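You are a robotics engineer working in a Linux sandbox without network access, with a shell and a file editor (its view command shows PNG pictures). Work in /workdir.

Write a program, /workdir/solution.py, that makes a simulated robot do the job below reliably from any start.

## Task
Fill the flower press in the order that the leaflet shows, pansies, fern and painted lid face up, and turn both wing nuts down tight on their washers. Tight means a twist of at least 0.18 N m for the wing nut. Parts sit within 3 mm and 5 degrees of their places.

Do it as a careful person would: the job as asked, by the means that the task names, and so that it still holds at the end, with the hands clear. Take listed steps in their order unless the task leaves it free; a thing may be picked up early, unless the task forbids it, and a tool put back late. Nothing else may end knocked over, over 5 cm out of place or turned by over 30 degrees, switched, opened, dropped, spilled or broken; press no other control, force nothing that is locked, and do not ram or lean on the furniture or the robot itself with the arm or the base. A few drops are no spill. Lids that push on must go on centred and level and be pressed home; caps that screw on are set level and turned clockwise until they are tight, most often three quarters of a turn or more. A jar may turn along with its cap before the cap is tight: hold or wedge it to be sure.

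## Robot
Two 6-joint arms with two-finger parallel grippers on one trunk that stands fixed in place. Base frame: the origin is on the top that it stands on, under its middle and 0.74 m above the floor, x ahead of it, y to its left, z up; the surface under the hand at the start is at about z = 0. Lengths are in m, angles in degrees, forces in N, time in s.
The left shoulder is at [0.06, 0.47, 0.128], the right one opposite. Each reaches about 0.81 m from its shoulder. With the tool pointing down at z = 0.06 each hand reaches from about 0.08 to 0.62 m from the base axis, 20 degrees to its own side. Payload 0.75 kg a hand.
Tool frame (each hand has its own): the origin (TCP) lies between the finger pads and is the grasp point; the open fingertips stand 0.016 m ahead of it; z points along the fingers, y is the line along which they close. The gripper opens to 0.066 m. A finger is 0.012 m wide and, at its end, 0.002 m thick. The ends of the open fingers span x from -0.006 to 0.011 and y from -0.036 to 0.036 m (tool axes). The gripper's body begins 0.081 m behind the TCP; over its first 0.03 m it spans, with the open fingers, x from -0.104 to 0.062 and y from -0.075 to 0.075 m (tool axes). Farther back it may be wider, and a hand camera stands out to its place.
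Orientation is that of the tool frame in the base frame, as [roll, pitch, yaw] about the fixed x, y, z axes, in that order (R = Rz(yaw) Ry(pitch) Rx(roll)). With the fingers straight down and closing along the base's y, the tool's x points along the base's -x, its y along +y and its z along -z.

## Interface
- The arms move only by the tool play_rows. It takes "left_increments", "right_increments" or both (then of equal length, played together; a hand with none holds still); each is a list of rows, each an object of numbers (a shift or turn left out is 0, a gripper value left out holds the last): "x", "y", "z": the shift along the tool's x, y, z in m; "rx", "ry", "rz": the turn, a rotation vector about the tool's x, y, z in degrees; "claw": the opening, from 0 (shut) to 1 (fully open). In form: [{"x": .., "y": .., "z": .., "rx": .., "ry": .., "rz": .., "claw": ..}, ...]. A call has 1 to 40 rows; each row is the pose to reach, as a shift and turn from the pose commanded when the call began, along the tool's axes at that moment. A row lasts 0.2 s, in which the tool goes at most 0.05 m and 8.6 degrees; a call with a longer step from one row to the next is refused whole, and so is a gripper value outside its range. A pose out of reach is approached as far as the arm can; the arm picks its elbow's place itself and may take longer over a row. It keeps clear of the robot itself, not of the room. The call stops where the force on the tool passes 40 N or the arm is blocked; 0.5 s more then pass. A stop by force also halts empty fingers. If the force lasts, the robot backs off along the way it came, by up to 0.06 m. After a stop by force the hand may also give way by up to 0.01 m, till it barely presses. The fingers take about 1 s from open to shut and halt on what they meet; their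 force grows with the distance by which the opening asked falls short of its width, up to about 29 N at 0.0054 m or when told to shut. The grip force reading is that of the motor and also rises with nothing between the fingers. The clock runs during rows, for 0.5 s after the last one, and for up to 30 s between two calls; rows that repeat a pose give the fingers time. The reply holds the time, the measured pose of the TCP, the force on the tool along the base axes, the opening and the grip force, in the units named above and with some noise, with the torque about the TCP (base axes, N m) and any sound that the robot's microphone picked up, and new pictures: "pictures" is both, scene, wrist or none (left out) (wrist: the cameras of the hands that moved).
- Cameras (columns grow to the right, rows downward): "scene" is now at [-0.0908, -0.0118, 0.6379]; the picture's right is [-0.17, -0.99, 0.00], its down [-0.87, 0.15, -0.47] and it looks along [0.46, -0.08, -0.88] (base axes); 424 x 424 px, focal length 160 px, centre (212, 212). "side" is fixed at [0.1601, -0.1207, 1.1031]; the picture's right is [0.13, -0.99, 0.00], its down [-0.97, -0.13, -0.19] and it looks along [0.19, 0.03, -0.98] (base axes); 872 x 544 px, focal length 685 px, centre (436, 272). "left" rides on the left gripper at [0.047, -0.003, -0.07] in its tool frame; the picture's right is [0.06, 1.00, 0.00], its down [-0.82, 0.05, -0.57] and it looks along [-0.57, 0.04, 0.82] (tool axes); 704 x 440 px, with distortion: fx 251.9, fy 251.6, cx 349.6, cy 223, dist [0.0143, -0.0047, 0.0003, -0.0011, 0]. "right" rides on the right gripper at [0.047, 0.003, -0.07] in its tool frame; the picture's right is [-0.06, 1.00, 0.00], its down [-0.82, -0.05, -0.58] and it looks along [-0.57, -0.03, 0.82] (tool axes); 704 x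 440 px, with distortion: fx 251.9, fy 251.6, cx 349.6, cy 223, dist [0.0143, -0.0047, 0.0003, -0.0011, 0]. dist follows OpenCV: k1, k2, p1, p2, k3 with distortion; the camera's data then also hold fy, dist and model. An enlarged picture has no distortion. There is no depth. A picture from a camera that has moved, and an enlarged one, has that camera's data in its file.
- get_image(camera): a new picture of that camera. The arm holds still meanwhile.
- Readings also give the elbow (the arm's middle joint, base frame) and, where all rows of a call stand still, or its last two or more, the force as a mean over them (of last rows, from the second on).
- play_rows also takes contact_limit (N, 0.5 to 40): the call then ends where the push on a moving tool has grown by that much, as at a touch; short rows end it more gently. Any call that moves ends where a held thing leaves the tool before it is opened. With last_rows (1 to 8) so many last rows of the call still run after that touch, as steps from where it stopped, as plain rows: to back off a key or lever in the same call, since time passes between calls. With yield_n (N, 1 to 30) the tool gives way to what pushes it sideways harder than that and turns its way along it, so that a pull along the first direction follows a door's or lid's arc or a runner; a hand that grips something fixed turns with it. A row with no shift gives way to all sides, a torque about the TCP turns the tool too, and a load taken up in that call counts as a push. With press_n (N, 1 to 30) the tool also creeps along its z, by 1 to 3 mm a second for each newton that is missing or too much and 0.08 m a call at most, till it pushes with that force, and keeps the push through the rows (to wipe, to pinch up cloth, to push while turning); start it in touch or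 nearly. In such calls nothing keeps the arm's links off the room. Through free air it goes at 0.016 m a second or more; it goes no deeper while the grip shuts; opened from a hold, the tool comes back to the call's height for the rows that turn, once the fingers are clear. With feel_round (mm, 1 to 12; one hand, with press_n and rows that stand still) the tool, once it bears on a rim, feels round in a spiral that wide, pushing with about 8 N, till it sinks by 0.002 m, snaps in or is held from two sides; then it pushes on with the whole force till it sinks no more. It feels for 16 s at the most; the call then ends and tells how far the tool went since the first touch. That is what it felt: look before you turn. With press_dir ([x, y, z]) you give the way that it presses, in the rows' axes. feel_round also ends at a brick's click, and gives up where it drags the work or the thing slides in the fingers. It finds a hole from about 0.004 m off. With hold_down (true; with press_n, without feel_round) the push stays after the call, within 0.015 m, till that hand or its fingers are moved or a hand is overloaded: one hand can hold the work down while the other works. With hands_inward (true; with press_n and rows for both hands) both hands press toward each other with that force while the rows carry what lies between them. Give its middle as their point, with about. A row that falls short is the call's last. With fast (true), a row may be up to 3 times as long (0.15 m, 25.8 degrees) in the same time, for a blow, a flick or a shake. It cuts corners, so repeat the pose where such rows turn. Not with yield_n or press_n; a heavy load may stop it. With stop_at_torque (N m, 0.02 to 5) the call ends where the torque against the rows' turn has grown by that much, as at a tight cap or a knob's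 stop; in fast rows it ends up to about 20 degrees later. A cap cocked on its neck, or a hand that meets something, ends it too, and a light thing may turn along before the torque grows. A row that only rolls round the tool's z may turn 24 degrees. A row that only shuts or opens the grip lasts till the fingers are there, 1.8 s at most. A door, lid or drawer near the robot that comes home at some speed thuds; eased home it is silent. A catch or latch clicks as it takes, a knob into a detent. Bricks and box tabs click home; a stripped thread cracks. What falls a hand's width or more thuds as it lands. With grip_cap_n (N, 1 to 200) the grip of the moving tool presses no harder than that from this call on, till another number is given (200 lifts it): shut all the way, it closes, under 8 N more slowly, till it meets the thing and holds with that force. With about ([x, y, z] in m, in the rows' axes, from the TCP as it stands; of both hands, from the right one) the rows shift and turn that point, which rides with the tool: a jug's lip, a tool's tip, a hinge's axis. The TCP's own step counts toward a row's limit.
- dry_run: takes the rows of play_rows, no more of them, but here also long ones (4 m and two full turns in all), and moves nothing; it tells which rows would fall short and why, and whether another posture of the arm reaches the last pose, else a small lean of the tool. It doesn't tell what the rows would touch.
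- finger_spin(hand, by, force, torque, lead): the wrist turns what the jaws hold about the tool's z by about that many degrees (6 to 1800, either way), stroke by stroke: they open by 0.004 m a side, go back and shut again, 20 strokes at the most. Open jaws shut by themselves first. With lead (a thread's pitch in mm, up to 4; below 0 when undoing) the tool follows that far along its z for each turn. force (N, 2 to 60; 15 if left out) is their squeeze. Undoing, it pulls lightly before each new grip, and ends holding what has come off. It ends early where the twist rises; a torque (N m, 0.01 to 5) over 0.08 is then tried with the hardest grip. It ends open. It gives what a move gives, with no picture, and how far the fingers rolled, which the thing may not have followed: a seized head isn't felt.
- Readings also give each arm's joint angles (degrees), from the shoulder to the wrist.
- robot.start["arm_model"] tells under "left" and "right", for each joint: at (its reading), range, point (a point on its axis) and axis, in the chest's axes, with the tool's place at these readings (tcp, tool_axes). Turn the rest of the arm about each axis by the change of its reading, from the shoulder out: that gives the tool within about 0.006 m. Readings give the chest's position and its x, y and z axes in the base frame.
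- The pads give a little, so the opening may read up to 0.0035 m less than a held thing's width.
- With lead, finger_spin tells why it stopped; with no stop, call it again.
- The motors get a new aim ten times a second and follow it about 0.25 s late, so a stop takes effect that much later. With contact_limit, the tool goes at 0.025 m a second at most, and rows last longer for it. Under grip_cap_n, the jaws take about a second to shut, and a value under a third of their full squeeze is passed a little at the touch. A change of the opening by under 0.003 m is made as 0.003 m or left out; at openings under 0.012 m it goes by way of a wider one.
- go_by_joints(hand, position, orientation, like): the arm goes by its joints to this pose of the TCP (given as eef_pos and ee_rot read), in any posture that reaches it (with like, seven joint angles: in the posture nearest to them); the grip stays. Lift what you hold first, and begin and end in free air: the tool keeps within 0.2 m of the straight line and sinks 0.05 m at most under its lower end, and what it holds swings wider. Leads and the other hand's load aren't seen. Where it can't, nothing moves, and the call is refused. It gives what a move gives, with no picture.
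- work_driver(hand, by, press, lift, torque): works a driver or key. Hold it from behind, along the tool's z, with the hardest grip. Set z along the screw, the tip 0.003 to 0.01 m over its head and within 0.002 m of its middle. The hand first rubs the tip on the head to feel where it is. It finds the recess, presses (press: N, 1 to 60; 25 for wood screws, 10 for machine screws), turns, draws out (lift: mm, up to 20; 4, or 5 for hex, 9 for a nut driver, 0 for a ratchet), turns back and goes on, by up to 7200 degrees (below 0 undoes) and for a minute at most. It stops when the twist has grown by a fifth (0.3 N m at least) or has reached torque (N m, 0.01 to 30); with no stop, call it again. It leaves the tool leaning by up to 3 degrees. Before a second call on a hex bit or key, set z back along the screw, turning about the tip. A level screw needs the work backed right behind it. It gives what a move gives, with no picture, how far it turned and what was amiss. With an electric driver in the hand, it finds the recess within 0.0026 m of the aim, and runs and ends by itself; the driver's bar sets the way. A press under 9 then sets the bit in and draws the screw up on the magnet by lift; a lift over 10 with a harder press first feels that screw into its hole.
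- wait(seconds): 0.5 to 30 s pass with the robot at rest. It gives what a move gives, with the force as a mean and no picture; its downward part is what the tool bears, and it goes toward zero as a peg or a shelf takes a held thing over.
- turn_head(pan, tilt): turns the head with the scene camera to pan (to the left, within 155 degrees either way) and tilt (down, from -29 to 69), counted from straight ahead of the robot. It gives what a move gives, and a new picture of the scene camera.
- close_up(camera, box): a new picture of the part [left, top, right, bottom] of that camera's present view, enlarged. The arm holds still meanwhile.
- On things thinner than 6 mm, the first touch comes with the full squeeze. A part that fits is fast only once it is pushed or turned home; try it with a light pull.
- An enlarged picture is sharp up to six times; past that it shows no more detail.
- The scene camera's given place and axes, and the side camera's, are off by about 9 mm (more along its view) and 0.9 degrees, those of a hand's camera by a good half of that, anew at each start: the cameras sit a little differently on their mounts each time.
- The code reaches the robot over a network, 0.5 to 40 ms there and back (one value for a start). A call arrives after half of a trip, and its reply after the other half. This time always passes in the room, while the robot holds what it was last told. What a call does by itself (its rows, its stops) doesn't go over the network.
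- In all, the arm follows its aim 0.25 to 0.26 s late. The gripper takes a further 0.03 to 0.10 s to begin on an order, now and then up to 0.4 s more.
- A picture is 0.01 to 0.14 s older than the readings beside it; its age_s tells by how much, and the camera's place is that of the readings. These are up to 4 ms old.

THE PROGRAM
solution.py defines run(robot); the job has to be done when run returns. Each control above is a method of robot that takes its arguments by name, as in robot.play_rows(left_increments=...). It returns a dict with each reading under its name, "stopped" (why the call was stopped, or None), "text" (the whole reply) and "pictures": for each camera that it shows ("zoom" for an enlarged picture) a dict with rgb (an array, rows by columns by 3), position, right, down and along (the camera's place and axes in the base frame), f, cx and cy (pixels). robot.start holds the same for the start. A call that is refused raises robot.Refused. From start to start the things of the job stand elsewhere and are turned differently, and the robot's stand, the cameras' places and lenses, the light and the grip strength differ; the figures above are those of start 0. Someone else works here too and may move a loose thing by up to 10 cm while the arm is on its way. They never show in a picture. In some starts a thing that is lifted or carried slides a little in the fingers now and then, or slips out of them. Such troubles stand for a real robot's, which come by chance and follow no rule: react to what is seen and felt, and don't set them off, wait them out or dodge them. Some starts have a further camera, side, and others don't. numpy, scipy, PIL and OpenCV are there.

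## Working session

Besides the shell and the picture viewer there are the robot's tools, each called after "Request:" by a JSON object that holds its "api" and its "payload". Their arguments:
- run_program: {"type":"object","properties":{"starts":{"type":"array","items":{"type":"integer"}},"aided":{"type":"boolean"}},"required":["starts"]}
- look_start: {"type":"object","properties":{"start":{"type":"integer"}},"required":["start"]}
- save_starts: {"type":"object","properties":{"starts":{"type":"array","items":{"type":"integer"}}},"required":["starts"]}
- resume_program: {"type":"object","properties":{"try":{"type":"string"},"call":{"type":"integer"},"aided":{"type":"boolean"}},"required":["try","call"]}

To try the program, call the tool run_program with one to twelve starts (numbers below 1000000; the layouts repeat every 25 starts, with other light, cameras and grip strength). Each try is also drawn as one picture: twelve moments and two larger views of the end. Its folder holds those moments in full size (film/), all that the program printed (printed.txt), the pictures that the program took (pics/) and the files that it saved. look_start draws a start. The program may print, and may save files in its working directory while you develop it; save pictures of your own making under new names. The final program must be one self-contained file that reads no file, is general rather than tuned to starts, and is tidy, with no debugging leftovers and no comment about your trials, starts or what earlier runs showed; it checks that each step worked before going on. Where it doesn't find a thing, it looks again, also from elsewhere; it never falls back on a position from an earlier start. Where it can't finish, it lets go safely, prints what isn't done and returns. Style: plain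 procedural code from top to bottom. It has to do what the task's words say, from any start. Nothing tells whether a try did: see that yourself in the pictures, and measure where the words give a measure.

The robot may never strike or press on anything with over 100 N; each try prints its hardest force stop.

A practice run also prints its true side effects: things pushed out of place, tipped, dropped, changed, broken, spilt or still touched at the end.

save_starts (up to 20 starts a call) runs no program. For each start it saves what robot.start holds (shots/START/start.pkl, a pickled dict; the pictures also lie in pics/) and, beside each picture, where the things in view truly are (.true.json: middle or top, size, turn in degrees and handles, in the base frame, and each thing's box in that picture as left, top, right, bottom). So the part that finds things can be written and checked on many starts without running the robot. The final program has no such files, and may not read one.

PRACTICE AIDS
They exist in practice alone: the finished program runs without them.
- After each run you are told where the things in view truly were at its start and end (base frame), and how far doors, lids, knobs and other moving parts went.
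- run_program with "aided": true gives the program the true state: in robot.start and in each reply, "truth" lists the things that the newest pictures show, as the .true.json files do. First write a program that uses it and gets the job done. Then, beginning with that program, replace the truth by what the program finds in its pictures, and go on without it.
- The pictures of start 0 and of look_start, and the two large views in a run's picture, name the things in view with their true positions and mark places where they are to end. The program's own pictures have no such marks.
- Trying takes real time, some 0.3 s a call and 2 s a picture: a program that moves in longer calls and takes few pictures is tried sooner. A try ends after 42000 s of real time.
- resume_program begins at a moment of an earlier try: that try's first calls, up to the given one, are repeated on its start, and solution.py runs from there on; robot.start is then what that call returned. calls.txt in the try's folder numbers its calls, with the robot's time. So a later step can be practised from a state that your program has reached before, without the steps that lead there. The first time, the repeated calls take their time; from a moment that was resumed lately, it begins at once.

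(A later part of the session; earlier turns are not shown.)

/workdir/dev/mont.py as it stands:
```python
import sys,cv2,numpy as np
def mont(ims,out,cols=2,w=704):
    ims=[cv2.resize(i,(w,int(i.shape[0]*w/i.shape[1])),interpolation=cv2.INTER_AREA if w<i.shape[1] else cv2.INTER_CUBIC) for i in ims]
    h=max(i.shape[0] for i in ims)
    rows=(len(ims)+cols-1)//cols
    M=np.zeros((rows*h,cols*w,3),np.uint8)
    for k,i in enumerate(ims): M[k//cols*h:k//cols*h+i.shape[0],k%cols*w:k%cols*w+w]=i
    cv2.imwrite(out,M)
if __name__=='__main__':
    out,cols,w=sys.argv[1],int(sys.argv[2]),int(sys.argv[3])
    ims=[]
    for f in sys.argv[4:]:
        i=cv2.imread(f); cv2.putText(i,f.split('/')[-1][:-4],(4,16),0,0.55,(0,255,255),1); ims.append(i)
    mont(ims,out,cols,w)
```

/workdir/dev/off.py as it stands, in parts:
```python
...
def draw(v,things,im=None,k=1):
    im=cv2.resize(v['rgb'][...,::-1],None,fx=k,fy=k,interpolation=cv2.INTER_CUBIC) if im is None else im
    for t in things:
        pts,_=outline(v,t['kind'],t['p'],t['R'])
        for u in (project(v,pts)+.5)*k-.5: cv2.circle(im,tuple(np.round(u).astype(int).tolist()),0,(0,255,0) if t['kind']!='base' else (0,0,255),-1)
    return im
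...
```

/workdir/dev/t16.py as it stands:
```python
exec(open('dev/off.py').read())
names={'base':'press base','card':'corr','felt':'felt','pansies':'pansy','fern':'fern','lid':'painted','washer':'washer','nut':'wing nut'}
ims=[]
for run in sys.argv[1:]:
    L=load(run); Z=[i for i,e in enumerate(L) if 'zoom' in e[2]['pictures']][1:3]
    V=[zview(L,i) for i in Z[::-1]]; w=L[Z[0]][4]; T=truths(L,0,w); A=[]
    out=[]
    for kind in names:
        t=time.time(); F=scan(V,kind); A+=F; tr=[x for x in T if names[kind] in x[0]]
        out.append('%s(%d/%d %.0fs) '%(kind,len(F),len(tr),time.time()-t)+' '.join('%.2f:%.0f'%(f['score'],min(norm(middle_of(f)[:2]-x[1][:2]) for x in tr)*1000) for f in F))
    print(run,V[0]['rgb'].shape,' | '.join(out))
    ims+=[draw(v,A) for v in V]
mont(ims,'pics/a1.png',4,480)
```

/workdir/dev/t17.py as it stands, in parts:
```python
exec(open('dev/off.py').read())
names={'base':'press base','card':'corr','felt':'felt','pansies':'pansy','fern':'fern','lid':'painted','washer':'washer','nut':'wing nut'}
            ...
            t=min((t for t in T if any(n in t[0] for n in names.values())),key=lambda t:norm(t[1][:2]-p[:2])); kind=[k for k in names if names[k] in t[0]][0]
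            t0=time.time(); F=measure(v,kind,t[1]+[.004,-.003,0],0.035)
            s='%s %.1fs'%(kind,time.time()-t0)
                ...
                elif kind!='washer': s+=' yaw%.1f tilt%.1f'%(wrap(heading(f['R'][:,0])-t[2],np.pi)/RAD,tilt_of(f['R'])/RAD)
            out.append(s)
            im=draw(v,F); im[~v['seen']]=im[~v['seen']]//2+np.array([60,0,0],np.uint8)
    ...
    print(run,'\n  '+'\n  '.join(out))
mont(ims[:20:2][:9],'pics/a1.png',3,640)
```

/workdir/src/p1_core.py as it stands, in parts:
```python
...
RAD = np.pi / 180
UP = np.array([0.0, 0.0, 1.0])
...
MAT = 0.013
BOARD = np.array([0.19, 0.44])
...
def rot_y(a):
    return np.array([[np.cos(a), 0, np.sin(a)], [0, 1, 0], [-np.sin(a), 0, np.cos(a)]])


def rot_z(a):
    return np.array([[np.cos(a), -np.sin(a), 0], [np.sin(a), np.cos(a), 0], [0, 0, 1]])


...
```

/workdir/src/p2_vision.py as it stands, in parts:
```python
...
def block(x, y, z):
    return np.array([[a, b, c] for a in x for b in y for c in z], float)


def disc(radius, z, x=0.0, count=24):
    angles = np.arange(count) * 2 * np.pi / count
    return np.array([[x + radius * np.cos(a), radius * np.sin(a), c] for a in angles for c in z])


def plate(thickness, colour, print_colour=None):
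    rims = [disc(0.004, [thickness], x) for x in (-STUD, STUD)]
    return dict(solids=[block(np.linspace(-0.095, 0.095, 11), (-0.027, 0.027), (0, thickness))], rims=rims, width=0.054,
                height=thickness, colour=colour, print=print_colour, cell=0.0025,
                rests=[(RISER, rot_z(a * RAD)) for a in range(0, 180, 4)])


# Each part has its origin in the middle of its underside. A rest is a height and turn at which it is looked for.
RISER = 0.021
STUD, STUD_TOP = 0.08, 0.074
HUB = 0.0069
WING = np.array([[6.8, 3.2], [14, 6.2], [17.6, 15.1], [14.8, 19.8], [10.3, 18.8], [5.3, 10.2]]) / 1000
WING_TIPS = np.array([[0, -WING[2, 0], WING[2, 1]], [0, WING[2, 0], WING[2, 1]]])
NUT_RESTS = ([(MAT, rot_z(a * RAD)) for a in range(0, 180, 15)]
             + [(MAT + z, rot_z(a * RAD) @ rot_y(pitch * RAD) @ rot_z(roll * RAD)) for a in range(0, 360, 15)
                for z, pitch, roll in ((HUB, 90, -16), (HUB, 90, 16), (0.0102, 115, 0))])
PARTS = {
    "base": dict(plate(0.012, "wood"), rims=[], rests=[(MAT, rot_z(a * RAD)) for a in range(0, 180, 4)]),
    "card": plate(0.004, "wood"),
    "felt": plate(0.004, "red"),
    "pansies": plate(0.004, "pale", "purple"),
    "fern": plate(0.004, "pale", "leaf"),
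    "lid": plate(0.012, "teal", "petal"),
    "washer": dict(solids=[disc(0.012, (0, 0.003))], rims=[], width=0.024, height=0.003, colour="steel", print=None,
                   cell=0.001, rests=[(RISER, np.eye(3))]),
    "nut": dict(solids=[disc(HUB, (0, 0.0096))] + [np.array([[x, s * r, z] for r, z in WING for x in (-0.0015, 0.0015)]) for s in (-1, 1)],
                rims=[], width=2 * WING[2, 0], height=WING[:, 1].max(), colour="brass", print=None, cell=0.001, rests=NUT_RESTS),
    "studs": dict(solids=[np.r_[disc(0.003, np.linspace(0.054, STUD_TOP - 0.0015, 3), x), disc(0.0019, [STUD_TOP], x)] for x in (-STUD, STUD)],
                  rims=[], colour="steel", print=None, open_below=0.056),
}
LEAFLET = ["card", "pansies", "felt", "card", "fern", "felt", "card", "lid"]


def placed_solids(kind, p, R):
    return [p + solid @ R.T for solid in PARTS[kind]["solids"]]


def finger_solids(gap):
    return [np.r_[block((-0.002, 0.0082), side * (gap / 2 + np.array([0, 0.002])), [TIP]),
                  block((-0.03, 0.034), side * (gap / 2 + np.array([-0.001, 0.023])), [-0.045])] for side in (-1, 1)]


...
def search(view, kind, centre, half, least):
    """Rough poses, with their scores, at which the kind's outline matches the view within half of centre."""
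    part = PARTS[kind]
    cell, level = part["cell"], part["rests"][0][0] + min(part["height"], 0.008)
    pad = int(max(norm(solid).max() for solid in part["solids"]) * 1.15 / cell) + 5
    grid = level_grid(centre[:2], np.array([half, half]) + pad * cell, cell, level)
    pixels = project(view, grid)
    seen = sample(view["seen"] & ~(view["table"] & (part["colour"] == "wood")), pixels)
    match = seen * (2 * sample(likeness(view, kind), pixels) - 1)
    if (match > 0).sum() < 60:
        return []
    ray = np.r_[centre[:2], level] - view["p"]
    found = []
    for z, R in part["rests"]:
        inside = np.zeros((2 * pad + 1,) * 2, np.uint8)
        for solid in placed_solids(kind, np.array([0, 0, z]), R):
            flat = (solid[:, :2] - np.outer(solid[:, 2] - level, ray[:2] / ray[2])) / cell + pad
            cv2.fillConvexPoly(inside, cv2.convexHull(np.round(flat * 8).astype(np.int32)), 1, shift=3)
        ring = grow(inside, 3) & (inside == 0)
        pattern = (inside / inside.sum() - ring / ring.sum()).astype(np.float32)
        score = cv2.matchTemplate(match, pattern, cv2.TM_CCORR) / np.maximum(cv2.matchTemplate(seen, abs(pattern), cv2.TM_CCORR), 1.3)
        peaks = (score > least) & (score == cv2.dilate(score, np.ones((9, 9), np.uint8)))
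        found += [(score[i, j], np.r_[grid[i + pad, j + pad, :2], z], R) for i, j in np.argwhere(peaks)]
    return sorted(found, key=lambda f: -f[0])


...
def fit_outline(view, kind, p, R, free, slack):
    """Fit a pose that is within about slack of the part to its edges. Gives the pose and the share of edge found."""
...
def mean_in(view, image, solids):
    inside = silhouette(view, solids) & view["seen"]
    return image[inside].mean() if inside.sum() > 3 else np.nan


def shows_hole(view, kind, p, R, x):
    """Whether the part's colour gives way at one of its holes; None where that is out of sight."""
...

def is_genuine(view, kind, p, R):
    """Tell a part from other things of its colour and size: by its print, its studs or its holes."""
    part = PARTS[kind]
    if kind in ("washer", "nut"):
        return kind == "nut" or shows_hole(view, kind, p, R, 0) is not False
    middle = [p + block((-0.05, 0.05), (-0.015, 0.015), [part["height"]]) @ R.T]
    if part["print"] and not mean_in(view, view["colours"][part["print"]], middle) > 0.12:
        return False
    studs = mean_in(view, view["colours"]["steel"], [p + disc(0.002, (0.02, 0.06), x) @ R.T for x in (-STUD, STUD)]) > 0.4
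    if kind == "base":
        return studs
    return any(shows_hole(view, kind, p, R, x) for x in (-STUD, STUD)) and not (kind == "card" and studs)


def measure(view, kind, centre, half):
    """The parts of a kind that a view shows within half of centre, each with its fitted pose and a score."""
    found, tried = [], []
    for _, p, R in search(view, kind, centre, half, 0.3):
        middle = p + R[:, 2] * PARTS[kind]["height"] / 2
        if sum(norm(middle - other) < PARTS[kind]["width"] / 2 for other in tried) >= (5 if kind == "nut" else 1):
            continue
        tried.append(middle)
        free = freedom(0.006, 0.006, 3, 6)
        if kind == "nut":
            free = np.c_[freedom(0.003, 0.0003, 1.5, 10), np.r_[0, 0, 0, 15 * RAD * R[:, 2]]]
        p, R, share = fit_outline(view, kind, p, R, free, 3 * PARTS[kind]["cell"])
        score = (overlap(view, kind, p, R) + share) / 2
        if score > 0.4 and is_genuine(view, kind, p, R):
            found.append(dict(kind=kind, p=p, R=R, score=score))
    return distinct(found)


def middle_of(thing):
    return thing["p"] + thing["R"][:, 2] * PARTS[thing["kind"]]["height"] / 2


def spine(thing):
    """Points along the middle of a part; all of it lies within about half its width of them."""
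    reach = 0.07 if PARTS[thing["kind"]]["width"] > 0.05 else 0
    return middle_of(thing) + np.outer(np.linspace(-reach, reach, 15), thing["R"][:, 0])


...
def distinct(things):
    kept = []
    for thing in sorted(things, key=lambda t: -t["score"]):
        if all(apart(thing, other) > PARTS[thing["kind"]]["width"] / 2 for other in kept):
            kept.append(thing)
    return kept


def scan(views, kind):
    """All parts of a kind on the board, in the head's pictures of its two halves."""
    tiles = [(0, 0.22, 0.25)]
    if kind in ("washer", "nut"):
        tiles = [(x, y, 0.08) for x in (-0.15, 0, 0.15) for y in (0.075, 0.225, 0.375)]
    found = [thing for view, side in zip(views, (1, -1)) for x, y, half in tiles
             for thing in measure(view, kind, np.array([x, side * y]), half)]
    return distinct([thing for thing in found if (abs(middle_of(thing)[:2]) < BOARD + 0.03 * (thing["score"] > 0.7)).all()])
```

View /workdir/pics/a1.png

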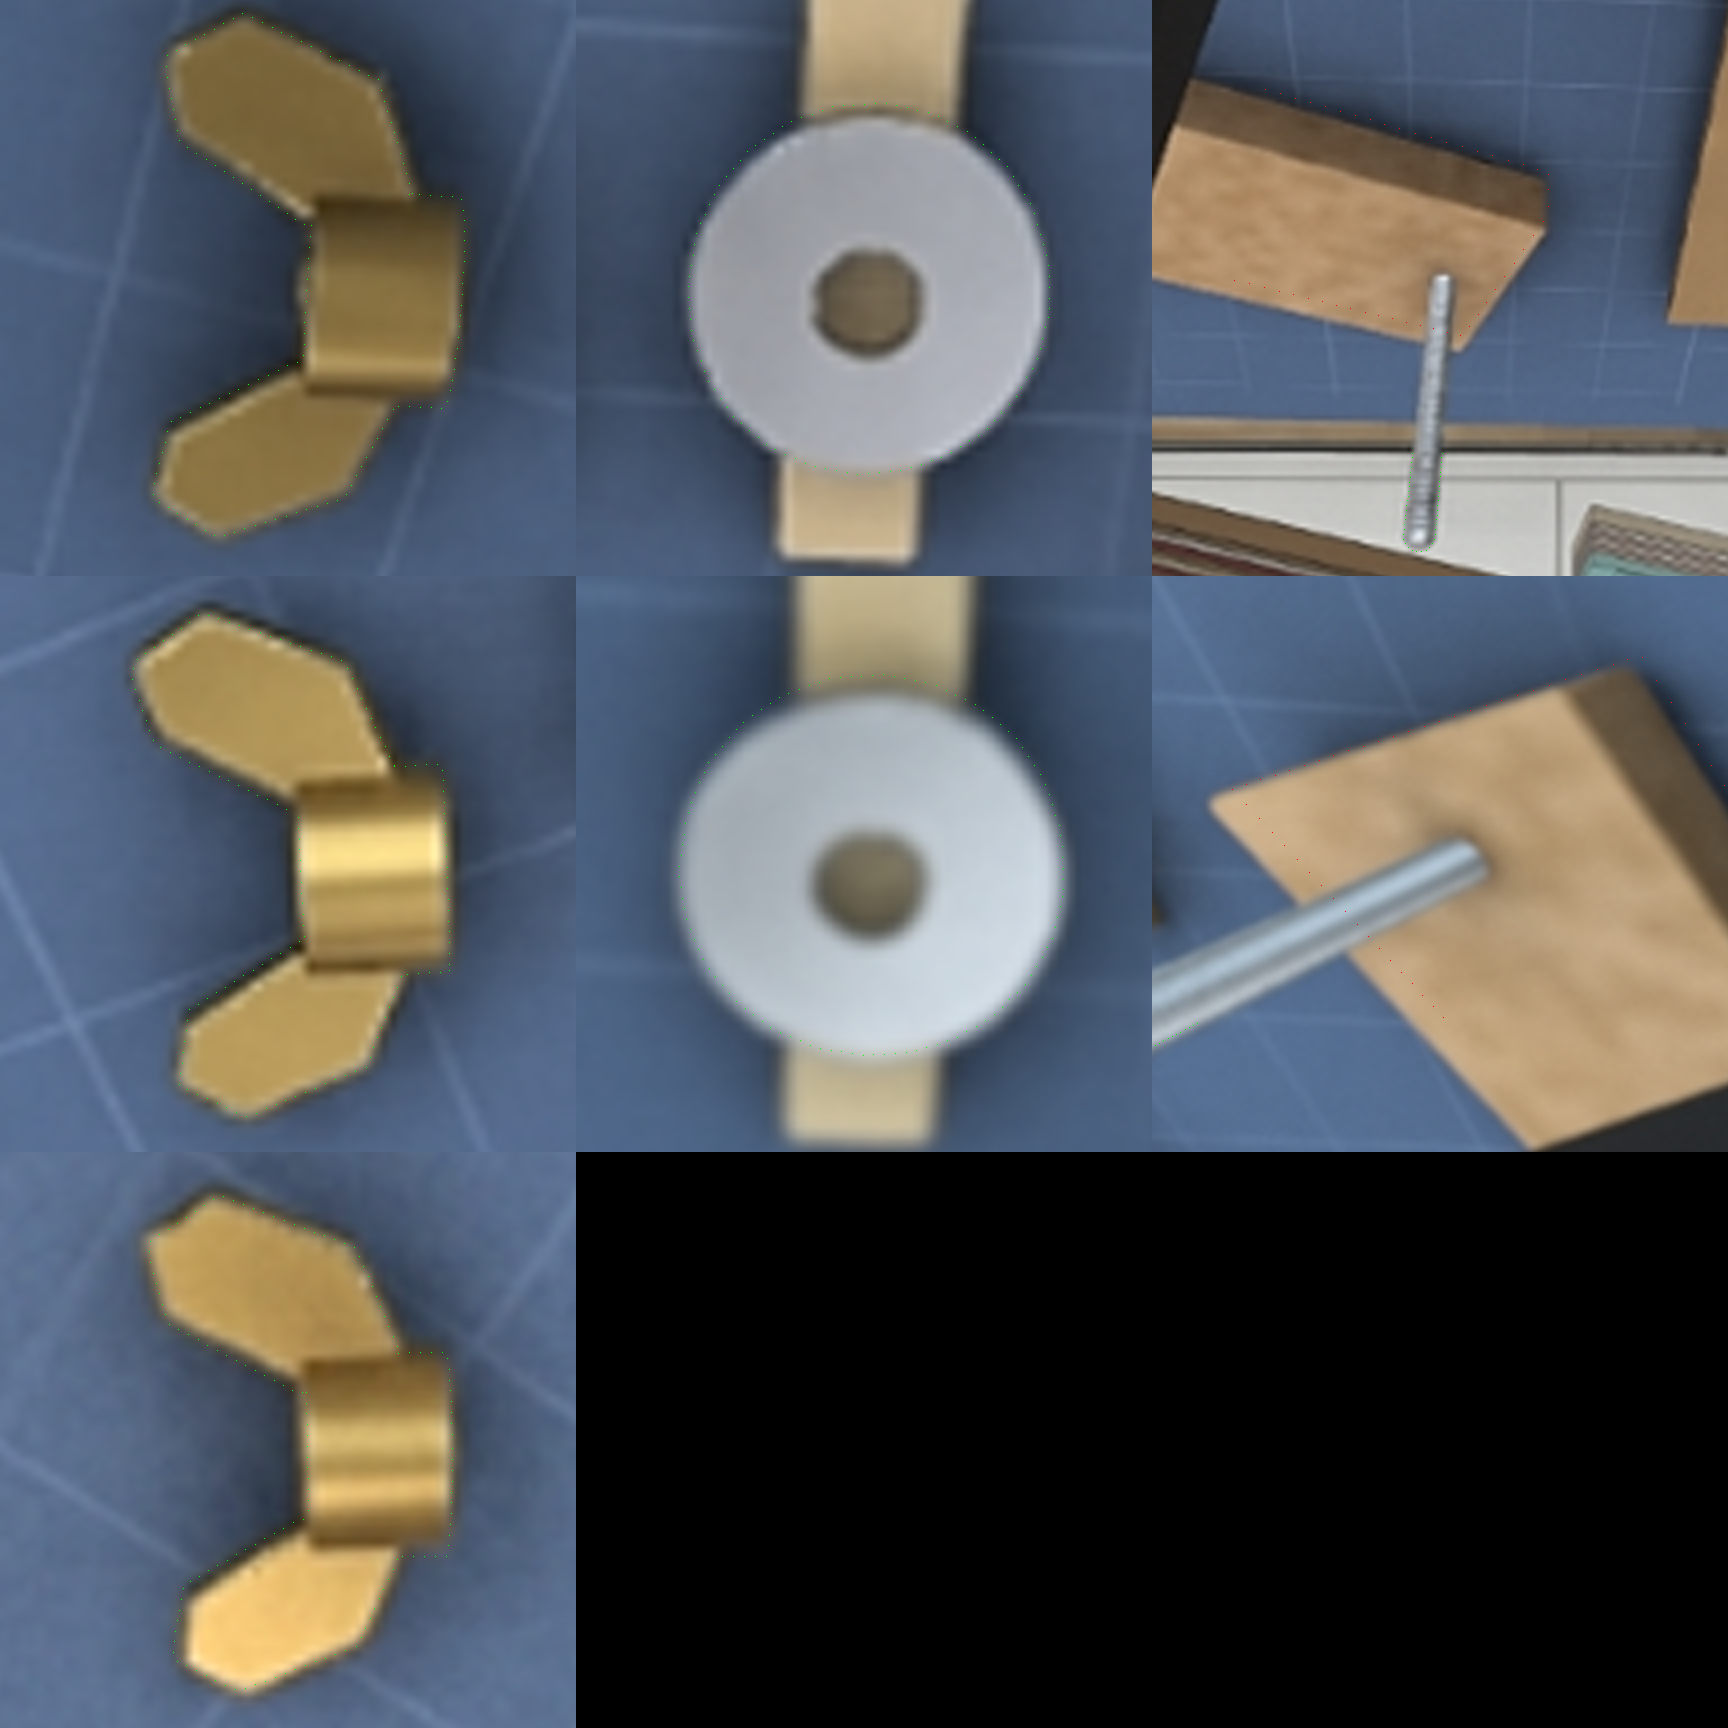

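```bash
cd /workdir; python3 - <<'EOF'
s=open('src/p2_vision.py').read()
a=s.index('def plate('); b=s.index('def placed_solids')
s=s[:a]+'''def plate(thickness, colour, print_colour=None):
    rims = [disc(0.004, [thickness], x) for x in (-STUD, STUD)]
    return dict(solids=[block(np.linspace(-0.095, 0.095, 11), (-0.027, 0.027), (0, thickness))], rims=rims, width=0.054,
                height=thickness, colour=colour, print=print_colour, cell=0.002,
                rests=[(0, rot_z(a * RAD)) for a in range(0, 180, 4)])


# Each part has its origin in the middle of its underside. A rest is a height and turn at which it is looked for.
RISER = 0.021
STUD, STUD_TOP = 0.08, 0.074
HUB = 0.0069
WING = np.array([[6.8, 3.2], [14, 6.2], [17.6, 15.1], [14.8, 19.8], [10.3, 18.8], [5.3, 10.2]]) / 1000
WING_TIPS = np.array([[0, -WING[2, 0], WING[2, 1]], [0, WING[2, 0], WING[2, 1]]])
NUT_RESTS = ([(0, rot_z(a * RAD)) for a in range(0, 180, 15)]
             + [(z, rot_z(a * RAD) @ rot_y(pitch * RAD) @ rot_z(roll * RAD)) for a in range(0, 360, 15)
                for z, pitch, roll in ((HUB, 90, -16), (HUB, 90, 0), (HUB, 90, 16), (0.0102, 115, 0))])
PARTS = {
    "base": dict(plate(0.016, "wood"), rims=[]),
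    "card": plate(0.004, "wood"),
    "felt": plate(0.004, "red"),
    "pansies": plate(0.004, "pale", "purple"),
    "fern": plate(0.004, "pale", "leaf"),
    "lid": plate(0.012, "teal", "petal"),
    "washer": dict(solids=[disc(0.012, [0.003])], rims=[disc(0.0038, [0.003])], width=0.024, height=0.003, colour="steel",
                   print=None, cell=0.001, rests=[(0, np.eye(3))]),
    "nut": dict(solids=[disc(HUB, (0, 0.0096))] + [np.array([[x, s * r, z] for r, z in WING for x in (-0.0015, 0.0015)]) for s in (-1, 1)],
                rims=[], width=2 * WING[2, 0], height=WING[:, 1].max(), colour="brass", print=None, cell=0.001, rests=NUT_RESTS),
    "studs": dict(solids=[np.r_[disc(0.003, np.linspace(0.054, STUD_TOP - 0.0015, 3), x), disc(0.0019, [STUD_TOP], x)] for x in (-STUD, STUD)],
                  rims=[], colour="steel", print=None, open_below=0.056),
}
LEAFLET = ["card", "pansies", "felt", "card", "fern", "felt", "card", "lid"]


def is_plate(kind):
    return kind not in ("washer", "nut")


'''+s[b:]
s=s.replace('''block((-0.03, 0.034), side * (gap / 2 + np.array([-0.001, 0.023])), [-0.045])] for side in (-1, 1)]''',
'''block((-0.026, 0.032), side * (gap / 2 + np.array([0, 0.009])), [-0.045]),
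                  block((-0.02, 0.02), [side * (gap / 2 + 0.024)], (-0.045, -0.065))] for side in (-1, 1)]''')
s=s.replace('''"""Rough poses, with their scores, at which the kind's outline matches the view within half of centre."""''','''"""Rough poses, with their scores, at which a part lying at centre's height and within half of it matches the view."""''')
s=s.replace('part["rests"][0][0] + min(part["height"], 0.008)','centre[2] + (0.008 if kind == "nut" else part["height"])')
s=s.replace('''    for z, R in part["rests"]:
        inside = np.zeros((2 * pad + 1,) * 2, np.uint8)
        for solid in placed_solids(kind, np.array([0, 0, z]), R):
            flat = (solid[:, :2] - np.outer(solid[:, 2] - level, ray[:2] / ray[2])) / cell + pad
            cv2.fillConvexPoly(inside, cv2.convexHull(np.round(flat * 8).astype(np.int32)), 1, shift=3)
''','''    for lift, R in part["rests"]:
        z, inside = centre[2] + lift, np.zeros((2 * pad + 1,) * 2, np.uint8)
        for k, solid in enumerate(part["solids"] + part["rims"]):
            solid = solid @ R.T + z * UP
            flat = (solid[:, :2] - np.outer(solid[:, 2] - level, ray[:2] / ray[2])) / cell + pad
            cv2.fillConvexPoly(inside, cv2.convexHull(np.round(flat * 8).astype(np.int32)), int(k < len(part["solids"])), shift=3)
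''')
s=s.replace('''        p, R, share = fit_outline(view, kind, p, R, free, 3 * PARTS[kind]["cell"])
''','''        guesses = [p + along * R[:, 0] for along in ((0, -0.008, 0.008) if is_plate(kind) else (0,))]
        p, R, share = max((fit_outline(view, kind, guess, R, free, 3 * PARTS[kind]["cell"]) for guess in guesses), key=lambda fit: fit[2])
''')
s=s.replace('''    studs = mean_in(view, view["colours"]["steel"], [p + disc(0.002, (0.02, 0.06), x) @ R.T for x in (-STUD, STUD)]) > 0.4
    if kind == "base":
        return studs
    return any(shows_hole(view, kind, p, R, x) for x in (-STUD, STUD)) and not (kind == "card" and studs)
''','''    if kind == "base":
        return shows_studs(view, kind, p, R)
    return any(shows_hole(view, kind, p, R, x) for x in (-STUD, STUD))
''')
s=s.replace('''def is_genuine(''','''def shows_studs(view, kind, p, R):
    heights = (PARTS[kind]["height"] + 0.002, max(MAT + STUD_TOP - p[2] - 0.006, 0.018))
    shafts = [mean_in(view, view["colours"]["steel"], [p + disc(0.002, heights, x) @ R.T]) for x in (-STUD, STUD)]
    return any(share > 0.4 for share in shafts) and not any(share < 0.2 for share in shafts)


def is_genuine(''')
s=s.replace('''    if kind in ("washer", "nut"):
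        return kind == "nut"''','''    if not is_plate(kind):
        return kind == "nut"''')
s=s.replace('''reach = 0.07 if PARTS[thing["kind"]]["width"] > 0.05 else 0''','''reach = 0.07 * is_plate(thing["kind"])''')
a=s.index('def scan(')
s=s[:a]+'''def scan(views, kind, level):
    """All parts of a kind that lie on the board at about that height, in the head's pictures of its two halves."""
    tiles = [(0, 0.22, 0.25)] if is_plate(kind) else [(x, y, 0.08) for x in (-0.15, 0, 0.15) for y in (0.075, 0.225, 0.375)]
    found = [thing for view, side in zip(views, (1, -1)) for x, y, half in tiles
             for thing in measure(view, kind, np.array([x, side * y, level]), half)]
    return distinct([thing for thing in found if (abs(middle_of(thing)[:2]) < BOARD + 0.03 * (thing["score"] > 0.7)).all()])
'''
open('src/p2_vision.py','w').write(s)
s=open('dev/t16.py').read().replace("scan(V,kind)","scan(V,kind,MAT if kind in('base','nut') else RISER)"); open('dev/t16.py','w').write(s)
s=open('dev/t17.py').read().replace("t[1]+[.004,-.003,0]","np.r_[t[1][:2]+[.004,-.003],MAT if kind in('base','nut') else RISER]").replace(".031*","0.029*").replace("out.append(s)","out+=[s]*(kind in('washer','lid','base','nut'))").replace("ims[:20:2][:9]","ims[:20:7]"); open('dev/t17.py','w').write(s)
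s=open('dev/off.py').read().replace("cv2.circle(im,tuple(np.round(u).astype(int).tolist()),0,","cv2.circle(im,tuple(np.round(u).astype(int).tolist()),int(k>2),"); open('dev/off.py','w').write(s)
EOF
python3 dev/t16.py 013_start1 013_start9; python3 dev/t17.py 013_start1 013_start4 013_start15
```

```text
013_start1 (424, 424, 3) base(1/1 3s) 0.93:7 | card(3/3 3s) 0.96:2 0.94:3 0.76:4 | felt(2/2 1s) 0.94:6 0.89:3 | pansies(1/1 1s) 0.91:7 | fern(1/1 1s) 0.92:1 | lid(3/1 3s) 0.93:4 0.77:564 0.66:83 | washer(6/2 0s) 0.86:248 0.85:3 0.85:270 0.85:250 0.84:280 0.82:2 | nut(2/2 3s) 0.89:2 0.85:5
013_start9 (424, 424, 3) base(2/1 2s) 0.83:5 0.51:240 | card(5/3 3s) 0.97:3 0.93:3 0.80:3 0.78:159 0.71:83 | felt(2/2 1s) 0.94:6 0.87:3 | pansies(1/1 1s) 0.92:5 | fern(1/1 1s) 0.94:1 | lid(4/1 3s) 0.92:4 0.68:83 0.61:562 0.42:316 | washer(6/2 0s) 0.85:3 0.82:2 0.80:279 0.78:247 0.74:268 0.74:248 | nut(2/2 4s) 0.88:3 0.86:4
013_start1 
  nut 0.4s 0.94 d[-0.2 -0.1 -0.2] yaw1 tilt91 roll2
  washer 0.0s 0.89 d[ 0.5  0.1 -1.4]
  nut 0.3s 0.92 d[ 0.8 -0.6 -0.1] yaw0 tilt90 roll-2
  washer 0.0s 0.89 d[ 0.3 -0.1 -0.6]
  lid 0.4s 0.93 d[ 0.3 -0.1 -0.3] yaw-0.0 tilt0.3
013_start4 
  nut 0.4s 0.90 d[ 0.4  0.3 -0.1] yaw-1 tilt90 roll-3
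  nut 0.3s 0.92 d[-0.1 -0.3 -0.2] yaw0 tilt90 roll3
  washer 0.0s 0.91 d[ 0.3 -0.3 -1.1]
  washer 0.0s 0.90 d[-0.1 -0.2 -1. ]
  base 0.3s 0.97 d[ 0.6 -0.6 -0.3] yaw0.2 tilt0.1
  lid 0.4s 0.93 d[-0.2 -0.1  0. ] yaw-0.3 tilt0.3
013_start15 
  nut 0.3s 0.92 d[ 0.6  0.4 -0.2] yaw0 tilt91 roll-4
  washer 0.0s 0.90 d[ 0.6 -0.2 -1.5]
  nut 0.3s 0.92 d[ 0.6  0.  -0.2] yaw-0 tilt90 roll-2
  washer 0.0s 0.91 d[ 0.1 -0.3 -1.4]
  base 0.3s 0.98 d[-0.1  0.6 -0.8] yaw0.2 tilt0.2
  lid 0.3s 0.93 d[ 0.7 -0.1 -1. ] yaw0.1 tilt0.4
```

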